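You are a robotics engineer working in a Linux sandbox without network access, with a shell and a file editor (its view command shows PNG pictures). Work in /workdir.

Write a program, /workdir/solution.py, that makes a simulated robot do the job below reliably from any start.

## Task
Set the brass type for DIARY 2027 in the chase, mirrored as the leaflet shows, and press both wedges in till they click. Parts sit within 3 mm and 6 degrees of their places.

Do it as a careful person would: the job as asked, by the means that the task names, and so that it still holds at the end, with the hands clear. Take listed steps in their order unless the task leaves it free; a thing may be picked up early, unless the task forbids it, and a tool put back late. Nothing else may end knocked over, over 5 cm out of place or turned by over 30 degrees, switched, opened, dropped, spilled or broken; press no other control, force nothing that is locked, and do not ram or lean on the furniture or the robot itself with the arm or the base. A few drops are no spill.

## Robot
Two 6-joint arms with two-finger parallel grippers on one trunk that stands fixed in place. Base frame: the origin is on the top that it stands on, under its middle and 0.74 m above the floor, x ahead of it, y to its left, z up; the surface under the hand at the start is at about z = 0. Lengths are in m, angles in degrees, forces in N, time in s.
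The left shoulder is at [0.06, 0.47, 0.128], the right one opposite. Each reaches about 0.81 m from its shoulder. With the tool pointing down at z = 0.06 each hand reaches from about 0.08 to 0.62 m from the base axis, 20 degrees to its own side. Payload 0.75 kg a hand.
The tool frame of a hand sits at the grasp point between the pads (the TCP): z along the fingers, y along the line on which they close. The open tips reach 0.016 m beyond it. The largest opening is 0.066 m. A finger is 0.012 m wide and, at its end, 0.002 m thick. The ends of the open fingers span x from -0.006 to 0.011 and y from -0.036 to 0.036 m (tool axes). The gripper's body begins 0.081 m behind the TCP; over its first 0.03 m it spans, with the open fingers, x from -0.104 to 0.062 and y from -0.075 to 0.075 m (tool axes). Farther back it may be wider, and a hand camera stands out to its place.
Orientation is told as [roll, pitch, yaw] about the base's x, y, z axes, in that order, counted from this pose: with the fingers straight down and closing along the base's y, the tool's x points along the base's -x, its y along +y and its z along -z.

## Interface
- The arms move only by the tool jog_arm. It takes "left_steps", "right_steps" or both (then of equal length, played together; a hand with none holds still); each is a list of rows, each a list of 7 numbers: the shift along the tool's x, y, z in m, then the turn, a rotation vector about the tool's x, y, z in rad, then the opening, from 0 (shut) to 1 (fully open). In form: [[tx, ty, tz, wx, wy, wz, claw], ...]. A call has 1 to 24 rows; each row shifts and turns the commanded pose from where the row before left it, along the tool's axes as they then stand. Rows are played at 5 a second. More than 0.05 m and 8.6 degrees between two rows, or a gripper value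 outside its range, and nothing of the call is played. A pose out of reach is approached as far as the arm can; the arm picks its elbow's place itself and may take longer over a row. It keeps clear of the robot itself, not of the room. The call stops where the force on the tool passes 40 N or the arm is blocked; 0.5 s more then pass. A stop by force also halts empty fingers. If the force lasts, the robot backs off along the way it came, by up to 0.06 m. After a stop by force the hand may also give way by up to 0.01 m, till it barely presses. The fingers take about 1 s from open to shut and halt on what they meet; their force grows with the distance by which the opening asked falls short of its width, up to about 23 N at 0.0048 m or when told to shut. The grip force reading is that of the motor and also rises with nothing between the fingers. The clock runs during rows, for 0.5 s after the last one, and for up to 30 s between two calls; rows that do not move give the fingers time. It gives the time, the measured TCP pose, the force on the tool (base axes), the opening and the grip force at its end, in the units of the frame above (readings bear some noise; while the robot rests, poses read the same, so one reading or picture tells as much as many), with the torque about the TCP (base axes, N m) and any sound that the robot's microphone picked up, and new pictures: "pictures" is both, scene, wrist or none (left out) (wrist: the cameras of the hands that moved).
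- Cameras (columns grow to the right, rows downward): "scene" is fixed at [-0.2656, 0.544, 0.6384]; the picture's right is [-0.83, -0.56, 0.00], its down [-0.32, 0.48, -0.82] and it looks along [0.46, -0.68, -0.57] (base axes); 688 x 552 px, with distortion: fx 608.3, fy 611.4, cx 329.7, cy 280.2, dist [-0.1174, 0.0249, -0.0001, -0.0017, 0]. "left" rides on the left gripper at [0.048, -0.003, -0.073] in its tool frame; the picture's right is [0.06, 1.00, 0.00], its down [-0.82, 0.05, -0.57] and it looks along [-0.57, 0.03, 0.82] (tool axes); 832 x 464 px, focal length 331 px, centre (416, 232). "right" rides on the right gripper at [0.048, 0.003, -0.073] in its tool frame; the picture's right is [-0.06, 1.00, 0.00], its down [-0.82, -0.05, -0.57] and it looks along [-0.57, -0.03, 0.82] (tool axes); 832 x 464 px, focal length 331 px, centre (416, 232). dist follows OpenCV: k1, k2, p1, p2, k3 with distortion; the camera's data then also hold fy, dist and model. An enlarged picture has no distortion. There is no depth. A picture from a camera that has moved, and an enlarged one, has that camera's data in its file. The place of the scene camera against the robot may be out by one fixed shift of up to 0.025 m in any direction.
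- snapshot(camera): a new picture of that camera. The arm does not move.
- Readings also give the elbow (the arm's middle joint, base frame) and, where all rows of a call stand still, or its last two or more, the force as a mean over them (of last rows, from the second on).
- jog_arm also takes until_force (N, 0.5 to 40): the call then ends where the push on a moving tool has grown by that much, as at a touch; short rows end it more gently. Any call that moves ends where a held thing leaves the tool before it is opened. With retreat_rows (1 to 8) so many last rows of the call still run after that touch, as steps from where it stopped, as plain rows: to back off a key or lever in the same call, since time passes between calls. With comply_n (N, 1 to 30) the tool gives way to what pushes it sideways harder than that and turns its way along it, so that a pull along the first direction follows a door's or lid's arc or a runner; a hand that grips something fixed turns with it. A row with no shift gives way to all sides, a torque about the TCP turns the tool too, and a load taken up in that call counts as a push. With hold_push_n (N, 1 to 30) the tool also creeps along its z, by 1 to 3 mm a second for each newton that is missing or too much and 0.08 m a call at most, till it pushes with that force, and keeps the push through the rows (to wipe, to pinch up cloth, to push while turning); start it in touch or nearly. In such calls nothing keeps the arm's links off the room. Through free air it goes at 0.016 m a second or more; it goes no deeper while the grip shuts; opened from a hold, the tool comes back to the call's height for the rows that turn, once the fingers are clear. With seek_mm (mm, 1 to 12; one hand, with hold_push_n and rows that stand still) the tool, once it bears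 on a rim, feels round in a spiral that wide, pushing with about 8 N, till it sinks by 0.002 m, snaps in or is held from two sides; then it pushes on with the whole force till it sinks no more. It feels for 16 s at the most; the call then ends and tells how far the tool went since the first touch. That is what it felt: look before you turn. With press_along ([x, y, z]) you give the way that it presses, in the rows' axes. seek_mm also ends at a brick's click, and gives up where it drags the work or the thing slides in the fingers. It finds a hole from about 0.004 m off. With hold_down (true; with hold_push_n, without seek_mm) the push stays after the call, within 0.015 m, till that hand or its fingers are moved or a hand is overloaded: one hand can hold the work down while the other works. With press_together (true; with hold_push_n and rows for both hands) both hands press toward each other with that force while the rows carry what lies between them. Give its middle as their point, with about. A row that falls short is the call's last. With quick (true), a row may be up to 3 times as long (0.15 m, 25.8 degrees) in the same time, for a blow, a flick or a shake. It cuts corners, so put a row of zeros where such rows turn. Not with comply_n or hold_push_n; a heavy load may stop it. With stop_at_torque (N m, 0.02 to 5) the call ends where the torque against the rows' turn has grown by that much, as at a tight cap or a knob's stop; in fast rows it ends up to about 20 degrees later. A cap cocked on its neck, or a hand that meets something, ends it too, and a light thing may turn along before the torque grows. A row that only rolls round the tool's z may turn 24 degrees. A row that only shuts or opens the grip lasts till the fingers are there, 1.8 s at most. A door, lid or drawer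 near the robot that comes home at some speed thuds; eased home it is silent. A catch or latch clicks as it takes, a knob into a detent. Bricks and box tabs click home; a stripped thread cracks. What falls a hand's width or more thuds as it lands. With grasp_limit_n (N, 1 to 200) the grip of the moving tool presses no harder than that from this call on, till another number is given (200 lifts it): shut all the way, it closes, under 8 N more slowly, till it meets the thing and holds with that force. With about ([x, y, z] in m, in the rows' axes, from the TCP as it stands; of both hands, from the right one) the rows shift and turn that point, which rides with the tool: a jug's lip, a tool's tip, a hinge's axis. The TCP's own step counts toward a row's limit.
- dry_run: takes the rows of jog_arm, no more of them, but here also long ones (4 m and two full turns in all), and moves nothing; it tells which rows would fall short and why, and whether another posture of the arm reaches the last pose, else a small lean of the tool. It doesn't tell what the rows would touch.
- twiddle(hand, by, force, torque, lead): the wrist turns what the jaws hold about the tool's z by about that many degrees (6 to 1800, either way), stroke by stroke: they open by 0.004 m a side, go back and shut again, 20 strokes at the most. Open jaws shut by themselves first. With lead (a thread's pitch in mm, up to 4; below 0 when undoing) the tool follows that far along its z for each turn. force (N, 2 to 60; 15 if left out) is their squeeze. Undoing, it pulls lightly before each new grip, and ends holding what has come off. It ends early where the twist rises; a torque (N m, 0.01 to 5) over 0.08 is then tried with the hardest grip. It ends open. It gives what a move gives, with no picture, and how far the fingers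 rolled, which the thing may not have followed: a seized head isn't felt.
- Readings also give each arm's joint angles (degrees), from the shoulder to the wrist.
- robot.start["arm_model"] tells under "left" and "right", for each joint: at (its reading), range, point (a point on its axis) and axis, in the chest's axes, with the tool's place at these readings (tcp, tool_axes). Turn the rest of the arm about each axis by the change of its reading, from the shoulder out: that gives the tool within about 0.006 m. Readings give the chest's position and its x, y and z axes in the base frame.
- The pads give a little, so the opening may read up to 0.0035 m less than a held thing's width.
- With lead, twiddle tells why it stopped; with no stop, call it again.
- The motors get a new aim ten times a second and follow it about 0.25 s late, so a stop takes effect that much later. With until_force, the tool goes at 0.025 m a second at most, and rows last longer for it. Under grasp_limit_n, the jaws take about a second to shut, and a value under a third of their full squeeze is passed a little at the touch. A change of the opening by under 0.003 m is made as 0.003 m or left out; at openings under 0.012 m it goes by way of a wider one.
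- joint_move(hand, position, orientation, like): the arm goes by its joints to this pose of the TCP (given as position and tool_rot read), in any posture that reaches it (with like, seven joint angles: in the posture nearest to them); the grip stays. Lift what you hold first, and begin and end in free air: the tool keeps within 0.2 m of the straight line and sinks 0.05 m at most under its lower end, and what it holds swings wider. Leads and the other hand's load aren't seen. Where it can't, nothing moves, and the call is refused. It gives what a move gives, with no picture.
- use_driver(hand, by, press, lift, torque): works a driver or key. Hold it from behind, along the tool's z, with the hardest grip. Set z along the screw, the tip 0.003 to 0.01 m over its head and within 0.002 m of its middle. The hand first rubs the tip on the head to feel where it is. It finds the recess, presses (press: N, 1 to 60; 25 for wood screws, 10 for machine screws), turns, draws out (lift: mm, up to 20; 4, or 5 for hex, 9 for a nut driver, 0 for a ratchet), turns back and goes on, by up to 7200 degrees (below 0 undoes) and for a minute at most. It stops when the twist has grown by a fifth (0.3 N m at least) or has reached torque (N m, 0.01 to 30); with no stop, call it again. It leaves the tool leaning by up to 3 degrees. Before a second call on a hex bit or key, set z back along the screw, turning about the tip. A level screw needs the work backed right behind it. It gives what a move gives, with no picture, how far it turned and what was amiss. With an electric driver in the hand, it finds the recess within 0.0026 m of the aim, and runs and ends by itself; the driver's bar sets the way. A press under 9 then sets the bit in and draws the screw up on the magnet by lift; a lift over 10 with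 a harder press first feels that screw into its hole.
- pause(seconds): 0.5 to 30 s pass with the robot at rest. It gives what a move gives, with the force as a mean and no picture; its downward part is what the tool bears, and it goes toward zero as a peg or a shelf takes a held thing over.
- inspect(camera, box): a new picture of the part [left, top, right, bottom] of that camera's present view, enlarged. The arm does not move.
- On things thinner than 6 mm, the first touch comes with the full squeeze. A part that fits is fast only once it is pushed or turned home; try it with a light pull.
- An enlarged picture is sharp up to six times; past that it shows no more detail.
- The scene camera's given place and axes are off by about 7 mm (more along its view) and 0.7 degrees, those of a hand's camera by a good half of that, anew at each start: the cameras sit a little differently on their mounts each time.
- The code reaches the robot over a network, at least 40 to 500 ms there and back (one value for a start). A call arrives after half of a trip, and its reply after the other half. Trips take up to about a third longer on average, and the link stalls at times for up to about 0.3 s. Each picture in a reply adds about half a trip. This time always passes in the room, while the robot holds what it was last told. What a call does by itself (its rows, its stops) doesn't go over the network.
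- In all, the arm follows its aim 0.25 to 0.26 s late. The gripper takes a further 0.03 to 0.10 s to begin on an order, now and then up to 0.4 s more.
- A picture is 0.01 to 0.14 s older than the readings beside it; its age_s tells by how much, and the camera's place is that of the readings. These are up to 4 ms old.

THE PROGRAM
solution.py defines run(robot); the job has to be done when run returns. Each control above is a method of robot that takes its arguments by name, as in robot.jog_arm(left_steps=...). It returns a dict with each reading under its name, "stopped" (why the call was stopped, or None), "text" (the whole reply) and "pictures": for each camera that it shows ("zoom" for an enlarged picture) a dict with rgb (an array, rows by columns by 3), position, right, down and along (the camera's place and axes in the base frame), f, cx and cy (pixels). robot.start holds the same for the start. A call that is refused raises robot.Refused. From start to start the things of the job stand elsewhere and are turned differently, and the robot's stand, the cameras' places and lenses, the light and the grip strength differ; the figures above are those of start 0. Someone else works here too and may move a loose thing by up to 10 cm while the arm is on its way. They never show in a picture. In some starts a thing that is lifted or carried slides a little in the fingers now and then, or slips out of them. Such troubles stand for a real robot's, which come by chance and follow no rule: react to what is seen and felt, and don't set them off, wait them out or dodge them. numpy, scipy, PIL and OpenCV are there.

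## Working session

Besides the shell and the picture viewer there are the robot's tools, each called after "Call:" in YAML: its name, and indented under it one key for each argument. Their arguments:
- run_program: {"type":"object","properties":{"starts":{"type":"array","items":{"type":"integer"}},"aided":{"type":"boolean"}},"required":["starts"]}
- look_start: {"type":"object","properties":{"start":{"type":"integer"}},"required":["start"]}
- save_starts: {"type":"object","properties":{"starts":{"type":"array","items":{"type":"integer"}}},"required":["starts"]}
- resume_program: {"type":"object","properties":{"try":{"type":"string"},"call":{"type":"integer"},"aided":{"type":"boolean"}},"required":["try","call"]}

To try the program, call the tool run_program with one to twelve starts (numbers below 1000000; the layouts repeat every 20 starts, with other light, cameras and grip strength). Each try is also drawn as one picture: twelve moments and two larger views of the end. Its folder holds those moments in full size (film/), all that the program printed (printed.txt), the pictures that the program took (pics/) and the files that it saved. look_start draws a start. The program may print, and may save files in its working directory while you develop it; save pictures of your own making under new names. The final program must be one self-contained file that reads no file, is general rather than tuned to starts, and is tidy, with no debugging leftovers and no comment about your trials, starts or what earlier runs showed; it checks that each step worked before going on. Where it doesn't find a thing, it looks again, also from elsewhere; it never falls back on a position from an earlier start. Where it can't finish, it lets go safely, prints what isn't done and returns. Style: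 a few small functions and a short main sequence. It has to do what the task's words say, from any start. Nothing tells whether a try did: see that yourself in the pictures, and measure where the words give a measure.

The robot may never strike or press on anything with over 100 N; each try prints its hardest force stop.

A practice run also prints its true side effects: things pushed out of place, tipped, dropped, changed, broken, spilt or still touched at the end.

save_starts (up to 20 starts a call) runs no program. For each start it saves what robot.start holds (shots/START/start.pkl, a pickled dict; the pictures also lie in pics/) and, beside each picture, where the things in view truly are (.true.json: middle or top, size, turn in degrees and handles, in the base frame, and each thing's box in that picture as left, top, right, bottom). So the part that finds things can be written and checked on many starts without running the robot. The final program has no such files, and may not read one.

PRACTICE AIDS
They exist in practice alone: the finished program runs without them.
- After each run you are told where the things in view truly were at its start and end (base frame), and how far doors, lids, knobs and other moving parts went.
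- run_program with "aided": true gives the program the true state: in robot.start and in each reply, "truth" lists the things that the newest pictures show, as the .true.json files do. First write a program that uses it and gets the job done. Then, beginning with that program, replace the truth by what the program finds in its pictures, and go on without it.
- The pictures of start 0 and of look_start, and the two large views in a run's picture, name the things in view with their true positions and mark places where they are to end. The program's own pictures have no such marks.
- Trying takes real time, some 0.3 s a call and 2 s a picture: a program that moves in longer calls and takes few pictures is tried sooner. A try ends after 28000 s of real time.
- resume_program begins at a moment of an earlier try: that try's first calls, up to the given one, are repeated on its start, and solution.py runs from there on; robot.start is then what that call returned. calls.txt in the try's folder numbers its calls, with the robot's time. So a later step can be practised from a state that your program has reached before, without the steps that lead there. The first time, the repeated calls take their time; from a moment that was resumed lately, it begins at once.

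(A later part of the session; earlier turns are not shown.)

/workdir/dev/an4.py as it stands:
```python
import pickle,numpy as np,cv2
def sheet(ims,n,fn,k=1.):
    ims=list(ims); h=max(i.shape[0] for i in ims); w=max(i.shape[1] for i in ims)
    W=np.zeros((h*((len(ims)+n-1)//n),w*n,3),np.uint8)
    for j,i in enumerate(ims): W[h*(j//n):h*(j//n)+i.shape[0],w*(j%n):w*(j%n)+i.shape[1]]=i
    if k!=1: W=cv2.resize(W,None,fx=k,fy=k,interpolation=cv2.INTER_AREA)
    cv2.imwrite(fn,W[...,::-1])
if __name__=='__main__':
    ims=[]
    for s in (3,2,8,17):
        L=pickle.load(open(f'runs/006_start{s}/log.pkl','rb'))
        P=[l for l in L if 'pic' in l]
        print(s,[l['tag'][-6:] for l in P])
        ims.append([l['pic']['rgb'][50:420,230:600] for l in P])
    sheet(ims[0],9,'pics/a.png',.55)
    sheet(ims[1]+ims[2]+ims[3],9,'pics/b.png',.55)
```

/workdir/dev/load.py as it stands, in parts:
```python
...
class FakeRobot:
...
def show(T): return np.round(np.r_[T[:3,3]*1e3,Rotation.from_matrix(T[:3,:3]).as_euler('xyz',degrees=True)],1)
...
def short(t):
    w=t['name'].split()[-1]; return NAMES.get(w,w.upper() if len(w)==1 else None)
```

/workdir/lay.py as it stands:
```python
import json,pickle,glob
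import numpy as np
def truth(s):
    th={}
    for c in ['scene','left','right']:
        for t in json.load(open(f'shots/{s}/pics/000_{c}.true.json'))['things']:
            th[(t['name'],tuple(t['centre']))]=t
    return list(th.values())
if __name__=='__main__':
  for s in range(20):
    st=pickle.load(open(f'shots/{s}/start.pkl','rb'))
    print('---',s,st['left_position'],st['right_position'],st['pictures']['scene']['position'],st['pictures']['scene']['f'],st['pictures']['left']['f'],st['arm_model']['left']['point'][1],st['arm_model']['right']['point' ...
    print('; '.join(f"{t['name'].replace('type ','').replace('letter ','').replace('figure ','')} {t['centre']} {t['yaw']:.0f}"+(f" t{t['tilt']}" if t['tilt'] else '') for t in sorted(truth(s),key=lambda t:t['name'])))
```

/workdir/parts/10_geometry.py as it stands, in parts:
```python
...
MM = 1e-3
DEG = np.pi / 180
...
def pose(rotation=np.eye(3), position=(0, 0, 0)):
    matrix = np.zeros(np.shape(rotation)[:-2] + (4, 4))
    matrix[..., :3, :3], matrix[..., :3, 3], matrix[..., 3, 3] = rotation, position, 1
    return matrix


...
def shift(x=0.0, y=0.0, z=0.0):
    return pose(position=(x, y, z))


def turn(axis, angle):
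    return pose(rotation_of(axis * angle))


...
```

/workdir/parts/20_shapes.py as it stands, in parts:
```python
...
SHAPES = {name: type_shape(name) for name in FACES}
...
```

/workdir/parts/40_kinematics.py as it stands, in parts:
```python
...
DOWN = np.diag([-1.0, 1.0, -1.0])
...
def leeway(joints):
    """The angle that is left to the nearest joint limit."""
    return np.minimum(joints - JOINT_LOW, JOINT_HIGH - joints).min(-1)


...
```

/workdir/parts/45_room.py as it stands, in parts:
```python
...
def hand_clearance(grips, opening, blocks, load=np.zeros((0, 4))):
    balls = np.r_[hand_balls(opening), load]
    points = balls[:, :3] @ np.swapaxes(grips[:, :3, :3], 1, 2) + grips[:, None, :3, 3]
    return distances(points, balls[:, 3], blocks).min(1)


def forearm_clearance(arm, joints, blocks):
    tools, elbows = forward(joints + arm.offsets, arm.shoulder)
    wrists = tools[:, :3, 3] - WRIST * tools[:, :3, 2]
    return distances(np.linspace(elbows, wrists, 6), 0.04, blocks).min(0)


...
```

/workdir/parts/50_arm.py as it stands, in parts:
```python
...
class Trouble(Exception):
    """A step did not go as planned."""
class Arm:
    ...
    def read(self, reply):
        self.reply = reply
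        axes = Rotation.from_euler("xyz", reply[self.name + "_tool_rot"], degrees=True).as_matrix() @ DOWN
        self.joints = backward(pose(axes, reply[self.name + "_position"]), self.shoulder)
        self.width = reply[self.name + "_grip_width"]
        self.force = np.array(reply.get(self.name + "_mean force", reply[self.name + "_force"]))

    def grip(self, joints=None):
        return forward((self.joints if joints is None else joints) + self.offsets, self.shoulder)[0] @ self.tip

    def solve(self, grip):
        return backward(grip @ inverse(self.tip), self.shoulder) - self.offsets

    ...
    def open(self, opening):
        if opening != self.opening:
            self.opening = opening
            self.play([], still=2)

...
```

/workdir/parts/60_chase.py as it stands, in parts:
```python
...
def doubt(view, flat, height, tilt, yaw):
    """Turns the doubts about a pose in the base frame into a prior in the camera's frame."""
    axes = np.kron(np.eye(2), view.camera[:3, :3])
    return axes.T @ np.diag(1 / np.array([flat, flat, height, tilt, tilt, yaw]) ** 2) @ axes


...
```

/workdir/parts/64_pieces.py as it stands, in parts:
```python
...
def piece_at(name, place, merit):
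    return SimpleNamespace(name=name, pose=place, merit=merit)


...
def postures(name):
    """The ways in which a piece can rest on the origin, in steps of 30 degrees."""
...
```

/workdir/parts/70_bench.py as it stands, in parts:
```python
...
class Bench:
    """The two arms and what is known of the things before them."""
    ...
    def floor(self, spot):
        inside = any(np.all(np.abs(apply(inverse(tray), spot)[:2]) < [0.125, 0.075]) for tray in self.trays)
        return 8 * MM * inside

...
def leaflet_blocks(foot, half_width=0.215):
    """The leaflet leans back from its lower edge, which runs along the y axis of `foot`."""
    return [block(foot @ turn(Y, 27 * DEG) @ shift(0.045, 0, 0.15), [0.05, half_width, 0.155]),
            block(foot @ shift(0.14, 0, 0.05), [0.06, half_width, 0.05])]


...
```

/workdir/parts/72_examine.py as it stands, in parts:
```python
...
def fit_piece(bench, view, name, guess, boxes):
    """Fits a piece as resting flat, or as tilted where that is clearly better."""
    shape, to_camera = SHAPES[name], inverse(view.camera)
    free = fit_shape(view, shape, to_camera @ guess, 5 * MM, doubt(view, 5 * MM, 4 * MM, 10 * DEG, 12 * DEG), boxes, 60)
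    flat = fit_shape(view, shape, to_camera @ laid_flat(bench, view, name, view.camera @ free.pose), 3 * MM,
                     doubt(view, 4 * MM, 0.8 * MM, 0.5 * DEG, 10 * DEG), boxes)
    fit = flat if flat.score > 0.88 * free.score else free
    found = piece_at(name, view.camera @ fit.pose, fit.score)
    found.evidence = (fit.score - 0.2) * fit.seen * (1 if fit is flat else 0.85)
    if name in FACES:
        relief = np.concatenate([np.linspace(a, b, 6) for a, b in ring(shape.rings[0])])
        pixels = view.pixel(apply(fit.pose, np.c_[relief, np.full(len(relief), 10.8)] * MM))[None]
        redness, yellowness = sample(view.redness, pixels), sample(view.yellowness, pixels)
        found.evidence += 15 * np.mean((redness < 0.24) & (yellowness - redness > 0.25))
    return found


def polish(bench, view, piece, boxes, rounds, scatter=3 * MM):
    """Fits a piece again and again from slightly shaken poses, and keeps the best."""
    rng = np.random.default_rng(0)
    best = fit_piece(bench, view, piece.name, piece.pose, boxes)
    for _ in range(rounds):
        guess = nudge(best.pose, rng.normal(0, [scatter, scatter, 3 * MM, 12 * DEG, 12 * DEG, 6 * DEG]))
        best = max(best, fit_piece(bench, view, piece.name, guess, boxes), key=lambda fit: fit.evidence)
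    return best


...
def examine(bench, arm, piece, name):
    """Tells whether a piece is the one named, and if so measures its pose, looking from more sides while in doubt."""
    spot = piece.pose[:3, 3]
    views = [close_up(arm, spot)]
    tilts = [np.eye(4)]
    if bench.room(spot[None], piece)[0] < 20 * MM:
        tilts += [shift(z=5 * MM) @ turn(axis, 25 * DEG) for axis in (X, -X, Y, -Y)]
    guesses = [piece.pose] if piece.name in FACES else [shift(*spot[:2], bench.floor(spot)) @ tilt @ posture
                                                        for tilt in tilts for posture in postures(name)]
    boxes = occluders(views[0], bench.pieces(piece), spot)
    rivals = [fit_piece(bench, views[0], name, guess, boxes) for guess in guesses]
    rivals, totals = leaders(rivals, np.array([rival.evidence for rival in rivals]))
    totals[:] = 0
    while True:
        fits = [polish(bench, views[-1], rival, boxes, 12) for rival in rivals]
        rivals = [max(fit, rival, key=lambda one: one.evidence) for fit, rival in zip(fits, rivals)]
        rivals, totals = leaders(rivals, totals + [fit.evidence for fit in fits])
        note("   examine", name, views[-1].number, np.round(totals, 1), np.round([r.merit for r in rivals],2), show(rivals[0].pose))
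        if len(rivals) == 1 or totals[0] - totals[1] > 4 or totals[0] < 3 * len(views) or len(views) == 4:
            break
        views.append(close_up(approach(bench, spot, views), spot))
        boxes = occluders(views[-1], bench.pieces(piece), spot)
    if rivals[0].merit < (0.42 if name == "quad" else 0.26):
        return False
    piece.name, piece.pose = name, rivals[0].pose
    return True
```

```bash
cd /workdir && python - <<'EOF'
p='/workdir/parts/72_examine.py'; s=open(p).read()
s=s.replace('''to_camera @ guess, 5 * MM, doubt(view, 5 * MM, 4 * MM, 10 * DEG, 12 * DEG), boxes, 60)''','''to_camera @ guess, 11 * MM, doubt(view, 10 * MM, 4 * MM, 10 * DEG, 12 * DEG), boxes, 120)''')
s=s.replace('rounds, scatter=3 * MM):','rounds=8):').replace('[scatter, scatter, 3 * MM, 12 * DEG, 12 * DEG, 6 * DEG]','[3 * MM, 3 * MM, 3 * MM, 10 * DEG, 10 * DEG, 6 * DEG]').replace('rival, boxes, 12)','rival, boxes)')
open(p,'w').write(s)
EOF
cat > parts/80_plan.py <<'EOF'


# ---------------------------------------------------------------- choosing a grip

HOVER = 45 * MM
REGRASP_COST = 3.0


@functools.lru_cache
def grips_for(name):
    """Grips in a piece's frame: across each pair of its sides, coming from all round."""
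    tips = shift(z={"quad": 4.5, "wedge": 5}.get(name, 3.5) * MM)
    across = [tips @ turn(Z, yaw * DEG) for yaw in (0, 90, 180, 270)] + [turn(X, 90 * DEG), turn(X, -90 * DEG)]
    return np.array([frame @ turn(Y, lean * DEG) @ pose(DOWN) for frame in across for lean in range(0, 360, 5)])


def span(name, grip):
    return round(2 * np.abs(grip[:3, 1]) @ SHAPES[name].half, 4)


def stations(grips):
    """Where the hand has to be for a grip: at it, backed off from it, and above it."""
    return np.array([grips, grips @ shift(z=-HOVER), shift(z=HOVER) @ grips])


def effort(arm, grips):
    """Prices grips in the base frame by their lean and by the nearness of joint limits."""
    lean = np.arccos(np.clip(-grips[..., 2, 2], -1, 1))
    costs = np.full(lean.shape, np.inf)
    sane = (lean < 58 * DEG) & (np.abs(grips[..., 2, 1]) < 0.55)
    spare = leeway(arm.solve(stations(grips[sane]))).min(0)
    costs[sane] = np.where(spare > 2 * DEG, (lean[sane] / (30 * DEG)) ** 2 + 2 * np.exp(-spare / (6 * DEG)), np.inf)
    return costs


def hazard(arm, grip, opening, blocks):
    ends = stations(grip)
    grips = np.r_[ends, (ends[1:] + 2 * grip) / 3, (2 * ends[1:] + grip) / 3]
    gap = min(hand_clearance(grips, opening, blocks).min(), forearm_clearance(arm, arm.solve(ends), blocks).min())
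    return 2 * np.exp(-gap / (2 * MM)) if gap > 0.7 * MM else np.inf


def prices(bench, name, place, blocks=None, wanted=True):
    """The cost, for each arm, of each grip on a piece in some pose; with blocks, what is in the way counts too."""
    grips = grips_for(name)
    costs = np.where(wanted, [effort(arm, place @ grips) for arm in bench.arms], np.inf)
    for side, k in np.argwhere(np.isfinite(costs)) if blocks else ():
        costs[side, k] += hazard(bench.arms[side], place @ grips[k], span(name, grips[k]) + 13 * MM, blocks)
    return costs


def free_places(bench, piece):
    """Poses in which a piece could be set down, well away from everything else."""
    spots = np.array([(x, y, 0) for x in np.arange(0.1, 0.48, 0.025) for y in np.arange(-0.36, 0.37, 0.025)])
    room = np.minimum(bench.room(spots, piece), 50 * MM)
    chosen = []
    for spot in spots[np.argsort(0.02 * norm(spots - bench.chase[:3, 3], axis=1) - room)[:(room > 26 * MM).sum()]]:
        if all(norm(spot - other) > 0.045 for other in chosen):
            chosen.append(spot)
    steady = [posture for posture in postures(piece.name) if piece.name != "wedge" or abs(posture[2, 0]) > 0.9]
    return [shift(*spot[:2], bench.floor(spot)) @ np.array(steady) for spot in chosen]


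def plan(bench, piece, seat):
    """Gives an arm, a grip, and either the seat or a pose on the table from which the seat is easier to reach."""
    name, grips, blocks = piece.name, grips_for(piece.name), bench.blocks(piece)
    seats = [seat @ twin for twin in SHAPES[name].twins]
    taking = prices(bench, name, piece.pose, blocks)
    setting = np.array([prices(bench, name, bench.chase @ one, blocks, np.abs(grips[:, 1, 1]) > 0.9) for one in seats])
    twin, side, k = np.unravel_index(np.argmin(taking + setting), setting.shape)
    best = (taking + setting).min(), SimpleNamespace(arm=bench.arms[side], grip=grips[k], seat=seats[twin], stop=None)
    if best[0] < REGRASP_COST:
        return best[1]
    setting = setting.min(0)
    wanted = np.isfinite(taking) | np.isfinite(setting)

    def total(place, here):
        remote = 30 - 10 * place[2, 2] * (name != "wedge") + 10 * norm(place[:3, 3] - bench.chase[:3, 3])
        return REGRASP_COST + (taking + here).min() + min((here + setting).min(), remote)

    rough = [(total(place, prices(bench, name, place, None, wanted)), place)
             for places in free_places(bench, piece) for place in places]
    for cost, place in sorted(rough, key=lambda option: option[0])[:150]:
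        if cost + 1 > best[0]:
            break
        here = prices(bench, name, place, blocks, wanted)
        side, k = np.unravel_index(np.argmin(taking + here), here.shape)
        if total(place, here) < best[0]:
            best = total(place, here), SimpleNamespace(arm=bench.arms[side], grip=grips[k], seat=None, stop=place)
    if best[0] == np.inf:
        raise Trouble(f"no hand can take the {name} where it lies")
    return best[1]
EOF
cat >> dev/load.py <<'EOF'
def note(*a): print(*a)
ROWS=(("D","I","A","R","Y","wedge"),("2","0","2","7","quad","wedge"))
EOF
cat > dev/t17.py <<'EOF'
exec(open('/workdir/dev/load.py').read())
from lay import truth
import json
FOOT={0:(.4786,.014,5.7),1:(.4875,-.1,.9),2:(.512,.102,0),6:(.5695,-.008,-3.4),8:(.513,-.014,-4.6),10:(.4534,-.066,-4),12:(.5415,.116,-3.7),17:(.5146,-.034,4.3),18:(.542,-.032,-3.4)}
def true_bench(k):
    b=Bench(FakeRobot(k)); b.unseen=[]; T=truth(k); b.leaflet=[]
    for t in T:
        c=np.array(t['centre']); R=turn(Z,t['yaw']*DEG); n=short(t)
        if 'chase' in t['name']: b.chase=shift(*c[:2])@R
        elif 'galley' in t['name']: b.trays.append(shift(*c[:2])@R)
        elif 'leaflet' in t['name']: b.leaflet=leaflet_blocks(shift(*c[:2])@turn(Z,(t['yaw']+90)*DEG)@shift(-.095))
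        else: b.loose.append(piece_at(n,shift(*c)@R@(turn(Y,-90*DEG) if t['tilt']>60 else np.eye(4)),1))
    if k in FOOT: b.leaflet=leaflet_blocks(shift(*FOOT[k][:2])@turn(Z,FOOT[k][2]*DEG))
    if not b.leaflet:
        xs=[p.pose[0,3] for p in b.loose if abs(p.pose[1,3])<.15]; b.leaflet=leaflet_blocks(shift(max(max(xs)+.045,.46)),.15)
    return b
if __name__=='__main__':
  for k in map(int,sys.argv[1:]):
    b=true_bench(k); out=[]; t0=time.time()
    order=[(r,i) for r in (0,1) for i in range(5)]+[(0,5),(1,5)]
    for r,i in order:
        name=ROWS[r][i]; x=.0545-sum(2*SHAPES[n].half[0] for n in ROWS[r][:i])-SHAPES[name].half[0]
        seat=shift(x,.023*(1-2*r),.008+SHAPES[name].half[2])
        P=[p for p in b.loose if p.name==name]
        if not P: out.append(name+'?'); continue
        p=P[0]; s=name+':'
        for hop in range(4):
            try: m=plan(b,p,seat)
            except Trouble as e: s+='FAIL'; break
            ln=lambda T:round(np.degrees(np.arccos(np.clip(-(T@m.grip)[2,2],-1,1))))
            s+=f"{m.arm.name[0]}{ln(p.pose)}"
            if m.stop is None:
                s+=f"/{ln(b.chase@m.seat)}" if ln(b.chase@m.seat)!=ln(p.pose) else ''; break
            s+=f">({m.stop[0,3]:.2f},{m.stop[1,3]:.2f})"; p.pose=m.stop
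        b.loose=[q for q in b.loose if q is not p]; p.pose=seat; b.placed.append(p); out.append(s)
    print(k,' '.join(out),round(time.time()-t0),'s',flush=True)
EOF
(python dev/t17.py 0 1 2 3 4 5 6 7 8 9 > /tmp/a.txt 2>&1 &  python dev/t17.py 10 11 12 13 14 15 16 17 18 19 > /tmp/b.txt 2>&1; wait); cat /tmp/a.txt /tmp/b.txt
```

```text
0 D:l0 I:l0 A:l0 R:l0 Y:l0 2:r0 0:l0 2:r0 7:r0 quad:r0 wedge:l40/50 wedge:r50/40 5 s
1 D:l5 I:l0 A:l0 R:l0 Y:l0 2:r0 0:r0 2:r25 7:r0 quad:r0 wedge:l55/35 wedge:FAIL 7 s
2 D:l0 I:l0 A:l0 R:l0 Y:l0 2:l5 0:l0 2:l20 7:l0 quad:l5 wedge:FAIL wedge:l40/50 7 s
3 D:l0 I:l0 A:l0 R? Y:l0 2:r5 0:r0 2:r0 7:r0 quad:r5 wedge:FAIL wedge:FAIL 6 s
4 D:l0 I:l0 A:l0 R:l0 Y:l0 2:r0 0:r0 2:l0 7:l0 quad:l0 wedge:FAIL wedge:r45 8 s
5 D:r0 I:l0 A:l0 R:r20>(0.15,0.02)l0 Y:l5 2:r0 0:r0 2:r0 7:r0 quad:r5 wedge:r40/50 wedge:FAIL 9 s
6 D:l20 I:l40>(0.45,0.29)l0 A:l0 R:l0 Y:l0 2:r10 0:r5>(0.12,-0.01)l0 2:l5 7:l0 quad:r10>(0.10,-0.01)l5 wedge:r40/50 wedge:l45 9 s
7 D:r5 I:r0 A:r5 R:r0 Y:l5 2:r0 0:r5 2:r20 7:r0 quad:r0 wedge:l50/40 wedge:FAIL 5 s
8 D:l15>(0.27,0.12)l0 I:l45>(0.42,0.29)l0 A:l0 R:l0 Y:l0 2:r10 0:r5 2:l0 7:r0 quad:r0 wedge:l40/50 wedge:l45 8 s
9 D:l10 I:r0 A:l5 R:r0 Y:l0 2:r5 0:r0 2:r0 7:r0 quad:r0 wedge:l45 wedge:r40/50 4 s
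10 D:l5 I:l5 A:l0 R:l0 Y:r0 2:r0 0:r0 2:r0 7:l0 quad:r0 wedge:FAIL wedge:FAIL 8 s
11 D:l0 I:l0 A:l0 R:l0 Y:l0 2:l0 0:l0 2:r5 7:r0 quad:r5 wedge:l45 wedge:FAIL 8 s
12 D:l5 I:l0 A:l0 R:l0 Y:l0 2:r5 0:r0 2:r0 7:r0 quad:r0 wedge:r45 wedge:FAIL 7 s
13 D:l0 I:l0 A:r0 R:l0 Y:l0 2:r0 0:r0 2:l0 7:r0 quad:r0 wedge:l45 wedge:r40/50 6 s
14 D:r0 I:l5 A:l5 R:l10 Y:r15 2:r0 0:r0 2:r0 7:r0 quad:r0 wedge:l45 wedge:l40/50 4 s
15 D:l0 I:l0 A:r0 R:l0 Y:l0 2:r0 0:r0 2:r0 7:r0 quad:r0 wedge:FAIL wedge:FAIL 10 s
16 D:l0 I:l0 A:l0 R:l0 Y:l0 2:r20 0:l0 2:l5 7:r0>(0.12,-0.01)l0 quad:l15 wedge:FAIL wedge:l50/40 11 s
17 D:l5 I:l5 A:l0 R:r0 Y:l5 2:r0 0:r0 2:r5 7:r0 quad:r0 wedge:FAIL wedge:l45 7 s
18 D:l0 I:l0 A:l0 R:l0 Y:l0 2:l5 0:r0 2:l0 7:r0 quad:r0 wedge:l40/50 wedge:r45 4 s
19 D:l0 I:l0 A:l0 R:l0 Y:l0 2:r0 0:l0 2:r0 7:l0 quad:r15 wedge:FAIL wedge:FAIL 10 s
```

```bash
cd /workdir && cat > dev/t18.py <<'EOF'
exec(open('/workdir/dev/t17.py').read().split("if __name__")[0])
b=true_bench(3)
for p in [p for p in b.loose if p.name=='wedge']:
    seat=shift(-.047,.023,.021); blocks=b.blocks(p); g=grips_for('wedge')
    t0=prices(b,'wedge',p.pose); t=prices(b,'wedge',p.pose,blocks)
    f=lambda c:[(s,k//72,k%72*5) for s,k in np.argwhere(np.isfinite(c)).tolist()]
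    print(show(p.pose),len(f(t0)),f(t))
    for tw in SHAPES['wedge'].twins:
        print('  seat',f(prices(b,'wedge',b.chase@seat@tw,blocks,np.abs(g[:,1,1])>.9)))
    F=free_places(b,p); print(len(F),[np.round(x[0,:2,3],2).tolist() for x in F],len(F[0]))
EOF
python dev/t18.py
```

```text
[452. 302.   7.  10. -90.   0.] 86 [(0, 0, 50), (0, 0, 55), (0, 0, 60), (0, 0, 65), (0, 0, 70), (0, 0, 75), (0, 0, 80), (0, 0, 85), (0, 0, 90), (0, 0, 95), (0, 0, 100), (0, 0, 105), (0, 0, 110), (0, 0, 115), (0, 0, 120), (0, 0, 125), (0, 0, 130), (0, 2, 230), (0, 2, 235), (0, 2, 240), (0, 2, 245), (0, 2, 250), (0, 2, 255), (0, 2, 260), (0, 2, 265), (0, 2, 270), (0, 2, 275), (0, 2, 280), (0, 2, 285), (0, 2, 290), (0, 2, 295), (0, 2, 300), (0, 2, 305), (0, 4, 35), (0, 4, 40), (0, 4, 45), (0, 4, 50), (0, 4, 55), (0, 4, 60), (0, 4, 65), (0, 4, 70), (0, 4, 75), (0, 4, 80), (0, 4, 85), (0, 4, 90), (0, 4, 95), (0, 4, 100), (0, 4, 105), (0, 4, 110), (0, 4, 115), (0, 4, 120), (0, 4, 125), (0, 4, 130), (0, 5, 35), (0, 5, 40), (0, 5, 45), (0, 5, 50), (0, 5, 55), (0, 5, 60), (0, 5, 65), (0, 5, 70), (0, 5, 75), (0, 5, 80), (0, 5, 85), (0, 5, 90), (0, 5, 95), (0, 5, 100), (0, 5, 105), (0, 5, 110), (0, 5, 115), (0, 5, 120)]
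  seat [(0, 0, 0), (0, 0, 5), (0, 0, 10), (0, 0, 15), (0, 0, 20), (0, 0, 25), (0, 0, 30), (0, 0, 35), (0, 0, 330), (0, 0, 335), (0, 0, 340), (0, 0, 345), (0, 0, 350), (0, 0, 355), (0, 2, 5), (0, 2, 10), (0, 2, 15), (0, 2, 20), (0, 2, 25), (0, 2, 30), (1, 0, 15), (1, 0, 20), (1, 0, 25), (1, 0, 30), (1, 0, 35), (1, 0, 40), (1, 0, 45), (1, 0, 50), (1, 2, 305), (1, 2, 310), (1, 2, 315), (1, 2, 320), (1, 2, 325), (1, 2, 330), (1, 2, 335), (1, 2, 340), (1, 2, 345)]
  seat [(0, 0, 5), (0, 0, 10), (0, 0, 15), (0, 0, 20), (0, 0, 25), (0, 0, 30), (0, 2, 0), (0, 2, 5), (0, 2, 10), (0, 2, 15), (0, 2, 20), (0, 2, 25), (0, 2, 30), (0, 2, 35), (0, 2, 330), (0, 2, 335), (0, 2, 340), (0, 2, 345), (0, 2, 350), (0, 2, 355), (1, 0, 305), (1, 0, 310), (1, 0, 315), (1, 0, 320), (1, 0, 325), (1, 0, 330), (1, 0, 335), (1, 0, 340), (1, 0, 345), (1, 2, 15), (1, 2, 20), (1, 2, 25), (1, 2, 30), (1, 2, 35), (1, 2, 40), (1, 2, 45), (1, 2, 50)]
52 [[0.15, -0.01], [0.15, 0.17], [0.1, 0.02], [0.35, 0.04], [0.1, 0.14], [0.18, 0.22], [0.12, -0.06], [0.1, 0.19], [0.12, -0.11], [0.12, 0.24], [0.18, -0.13], [0.18, 0.27], [0.45, 0.19], [0.12, -0.16], [0.12, 0.29], [0.18, -0.18], [0.18, 0.32], [0.32, -0.18], [0.45, 0.24], [0.32, 0.34], [0.12, -0.21], [0.18, -0.23], [0.18, 0.37], [0.45, 0.29], [0.42, 0.09], [0.12, -0.26], [0.45, 0.34], [0.18, -0.28], [0.47, -0.21], [0.12, -0.31], [0.2, -0.34], [0.47, -0.26], [0.25, -0.36], [0.42, 0.14], [0.35, -0.01], [0.47, -0.31], [0.42, -0.36], [0.47, -0.36], [0.15, 0.04], [0.12, 0.34], [0.35, -0.11], [0.32, 0.09], [0.3, -0.23], [0.35, -0.23], [0.2, 0.17], [0.3, 0.29], [0.15, -0.36], [0.3, 0.14], [0.45, -0.01], [0.15, 0.09], [0.3, -0.36], [0.45, 0.04]] 12
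[367. 119.   7. -57. -90.   0.] 72 [(0, 0, 60), (0, 0, 65), (0, 0, 70), (0, 0, 75), (0, 0, 80), (0, 0, 85), (0, 0, 90), (0, 0, 95), (0, 0, 100), (0, 0, 105), (0, 0, 110), (0, 0, 115), (0, 2, 295), (0, 2, 300), (0, 4, 45), (0, 4, 50), (0, 4, 55), (0, 4, 60), (0, 4, 65), (0, 4, 70), (0, 4, 75), (0, 4, 80), (0, 4, 85), (0, 4, 90), (0, 4, 95), (0, 4, 100), (0, 4, 105), (0, 4, 110), (0, 4, 115), (0, 4, 120), (0, 4, 125), (0, 4, 130), (0, 4, 135), (0, 5, 40), (0, 5, 45), (0, 5, 50), (0, 5, 55), (0, 5, 60), (0, 5, 65), (0, 5, 70), (0, 5, 75), (0, 5, 80), (0, 5, 85), (0, 5, 90), (0, 5, 95), (0, 5, 100), (0, 5, 105), (0, 5, 110), (0, 5, 115), (0, 5, 120), (0, 5, 125), (1, 4, 45), (1, 4, 50), (1, 4, 55), (1, 4, 60), (1, 5, 120), (1, 5, 125)]
  seat [(0, 0, 0), (0, 0, 5), (0, 0, 10), (0, 0, 15), (0, 0, 20), (0, 0, 25), (0, 0, 30), (0, 0, 35), (0, 0, 330), (0, 0, 335), (0, 0, 340), (0, 0, 345), (0, 0, 350), (0, 0, 355), (0, 2, 5), (0, 2, 10), (0, 2, 15), (0, 2, 20), (0, 2, 25), (0, 2, 30), (1, 0, 15), (1, 0, 20), (1, 0, 25), (1, 0, 30), (1, 0, 35), (1, 0, 40), (1, 0, 45), (1, 0, 50), (1, 2, 305), (1, 2, 310), (1, 2, 315), (1, 2, 320), (1, 2, 325), (1, 2, 330), (1, 2, 335), (1, 2, 340), (1, 2, 345)]
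  seat [(0, 0, 5), (0, 0, 10), (0, 0, 15), (0, 0, 20), (0, 0, 25), (0, 0, 30), (0, 2, 0), (0, 2, 5), (0, 2, 10), (0, 2, 15), (0, 2, 20), (0, 2, 25), (0, 2, 30), (0, 2, 35), (0, 2, 330), (0, 2, 335), (0, 2, 340), (0, 2, 345), (0, 2, 350), (0, 2, 355), (1, 0, 305), (1, 0, 310), (1, 0, 315), (1, 0, 320), (1, 0, 325), (1, 0, 330), (1, 0, 335), (1, 0, 340), (1, 0, 345), (1, 2, 15), (1, 2, 20), (1, 2, 25), (1, 2, 30), (1, 2, 35), (1, 2, 40), (1, 2, 45), (1, 2, 50)]
52 [[0.32, 0.12], [0.15, -0.01], [0.35, 0.07], [0.15, 0.17], [0.1, 0.02], [0.37, 0.12], [0.1, 0.14], [0.18, 0.22], [0.12, -0.06], [0.1, 0.19], [0.42, 0.09], [0.12, -0.11], [0.12, 0.24], [0.18, -0.13], [0.18, 0.27], [0.35, 0.02], [0.45, 0.19], [0.12, -0.16], [0.12, 0.29], [0.18, -0.18], [0.18, 0.32], [0.32, -0.18], [0.32, 0.34], [0.12, -0.21], [0.47, 0.24], [0.18, -0.23], [0.18, 0.37], [0.12, -0.26], [0.18, -0.28], [0.47, -0.21], [0.45, 0.37], [0.12, -0.31], [0.2, -0.34], [0.47, -0.26], [0.25, -0.36], [0.42, 0.14], [0.47, -0.31], [0.42, -0.36], [0.47, -0.36], [0.15, 0.04], [0.12, 0.34], [0.35, -0.11], [0.3, -0.23], [0.35, -0.23], [0.2, 0.17], [0.3, 0.29], [0.15, -0.36], [0.45, -0.01], [0.15, 0.09], [0.3, -0.36], [0.45, 0.04], [0.42, 0.24]] 12<sys>:0: UserWarning: Gimbal lock detected. Setting third angle to zero since it is not possible to uniquely determine all angles.
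```

```bash
cd /workdir && cat > dev/t18.py <<'EOF'
exec(open('/workdir/dev/t17.py').read().split("if __name__")[0])
b=true_bench(3)
p=[p for p in b.loose if p.name=='wedge'][0]
seat=shift(-.047,.023,.021); blocks=b.blocks(p); g=grips_for('wedge')
t=prices(b,'wedge',p.pose,blocks)
F=free_places(b,p)
f=lambda c:[(s,k//72,k%72*5) for s,k in np.argwhere(np.isfinite(c)).tolist()]
print(F[1][:3].round(3))
print(f(prices(b,'wedge',F[1][0],blocks))[:20])
EOF
python dev/t18.py 2>&1 | cut -c1-400
```

```text
[[[ 0.     0.     1.     0.15 ]
  [ 0.     1.     0.     0.165]
  [-1.     0.     0.     0.007]
  [ 0.     0.     0.     1.   ]]

 [[ 0.    -0.5    0.866  0.15 ]
  [ 0.     0.866  0.5    0.165]
  [-1.     0.     0.     0.007]
  [ 0.     0.     0.     1.   ]]

 [[ 0.    -0.866  0.5    0.15 ]
  [ 0.     0.5    0.866  0.165]
  [-1.     0.     0.     0.007]
  [ 0.     0.     0.     1.   ]]]
[(0, 0, 215), (0, 0, 220), (0, 0, 225), (0, 0, 230), (0, 0, 235), (0, 0, 240), (0, 0, 245), (0, 0, 250), (0, 0, 255), (0, 0, 260), (0, 0, 265), (0, 0, 270), (0, 0, 275), (0, 0, 280), (0, 0, 285), (0, 0, 290), (0, 0, 295), (0, 0, 300), (0, 0, 305), (0, 2, 40)]
```

```bash
cd /workdir && python - <<'EOF'
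p='/workdir/parts/80_plan.py'; s=open(p).read()
s=s.replace('''    steady = [posture for posture in postures(piece.name) if piece.name != "wedge" or abs(posture[2, 0]) > 0.9]
    return [shift(*spot[:2], bench.floor(spot)) @ np.array(steady) for spot in chosen]
''','''    steady = [posture @ twin for posture in postures(piece.name) for twin in SHAPES[piece.name].twins
              if abs(posture[2, 0 if piece.name == "wedge" else 2]) > 0.9 or piece.pose[2, 2] < -0.7]
    return [shift(*spot[:2], bench.floor(spot)) @ posture for spot in chosen for posture in steady]
''')
s=s.replace('''    rough = [(total(place, prices(bench, name, place, None, wanted)), place)
             for places in free_places(bench, piece) for place in places]
''','''    rough = [(total(place, prices(bench, name, place, None, wanted)), place) for place in free_places(bench, piece)]
''')
s=s.replace('''    sane = (lean < 58 * DEG) & (np.abs(grips[..., 2, 1]) < 0.55)
''','''    sane = (lean < 58 * DEG) & (np.abs(grips[..., 2, 1]) < 0.55) & (grips[..., 2, :] @ [-0.108, 0, -0.096, 1] > 0)
''')
s=s.replace('''    costs = np.where(wanted, [effort(arm, place @ grips) for arm in bench.arms], np.inf)
    for side, k in np.argwhere(np.isfinite(costs)) if blocks else ():''','''    costs = np.where(wanted, [effort(arm, place @ grips) for arm in bench.arms], np.inf)
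    for side, k in np.argwhere(np.isfinite(costs)) if blocks else ():''')
open(p,'w').write(s)
EOF
(python dev/t17.py 0 1 2 3 4 5 6 7 8 9 > /tmp/a.txt 2>&1 &  python dev/t17.py 10 11 12 13 14 15 16 17 18 19 > /tmp/b.txt 2>&1; wait); cat /tmp/a.txt /tmp/b.txt | sed 's/[A-Z0-9]:[lr][05] //g'
```

```text
0 quad:r0 wedge:l40/50 wedge:r50/40 5 s
1 2:r25 quad:r0 wedge:l55/35 wedge:l0>(0.12,0.14)r45 8 s
2 2:l20 quad:l5 wedge:l0>(0.45,0.29)l45 wedge:l40/50 6 s
3 R? quad:r5 wedge:l0>(0.10,0.02)r45 wedge:l5>(0.10,0.02)r50/40 7 s
4 quad:l0 wedge:l0>(0.25,-0.01)r45 wedge:r45 8 s
5 R:r20>(0.15,0.02)l0 quad:r5 wedge:r40/50 wedge:r0>(0.10,-0.03)r50/40 7 s
6 D:l20 I:l40>(0.45,0.29)l0 2:r10 0:r5>(0.12,-0.01)l0 quad:r5>(0.10,-0.01)l5 wedge:r40/50 wedge:l45 9 s
7 2:r20 quad:r0 wedge:l50/40 wedge:r0>(0.15,0.02)l50/40 7 s
8 D:l15>(0.27,0.12)l0 I:l45>(0.42,0.29)l0 2:r10 quad:r0 wedge:l40/50 wedge:l45 8 s
9 D:l10 quad:r0 wedge:l45 wedge:r40/50 5 s
10 quad:r0 wedge:r0>(0.32,-0.08)r40/50 wedge:r15>(0.37,-0.23)r55/35 7 s
11 quad:r5 wedge:l45 wedge:r0>(0.25,-0.03)l45 7 s
12 quad:r0 wedge:r45 wedge:l0>(0.22,0.02)r45 6 s
13 quad:r0 wedge:l0>(0.17,0.12)r40/50 wedge:r40/50 8 s
14 R:l10 Y:r15 quad:r0 wedge:l45 wedge:l40/50 4 s
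15 quad:r0 wedge:r0>(0.45,-0.31)r45 wedge:r0>(0.30,-0.08)r40/50 8 s
16 2:r20 7:r0>(0.12,-0.01)l0 quad:l15 wedge:FAIL wedge:l50/40 8 s
17 quad:r0 wedge:l10>(0.30,0.14)l45 wedge:l45 6 s
18 quad:r0 wedge:l40/50 wedge:r45 5 s
19 quad:r15 wedge:r5>(0.10,-0.01)l45 wedge:l5>(0.10,-0.01)r55/35 9 s
```

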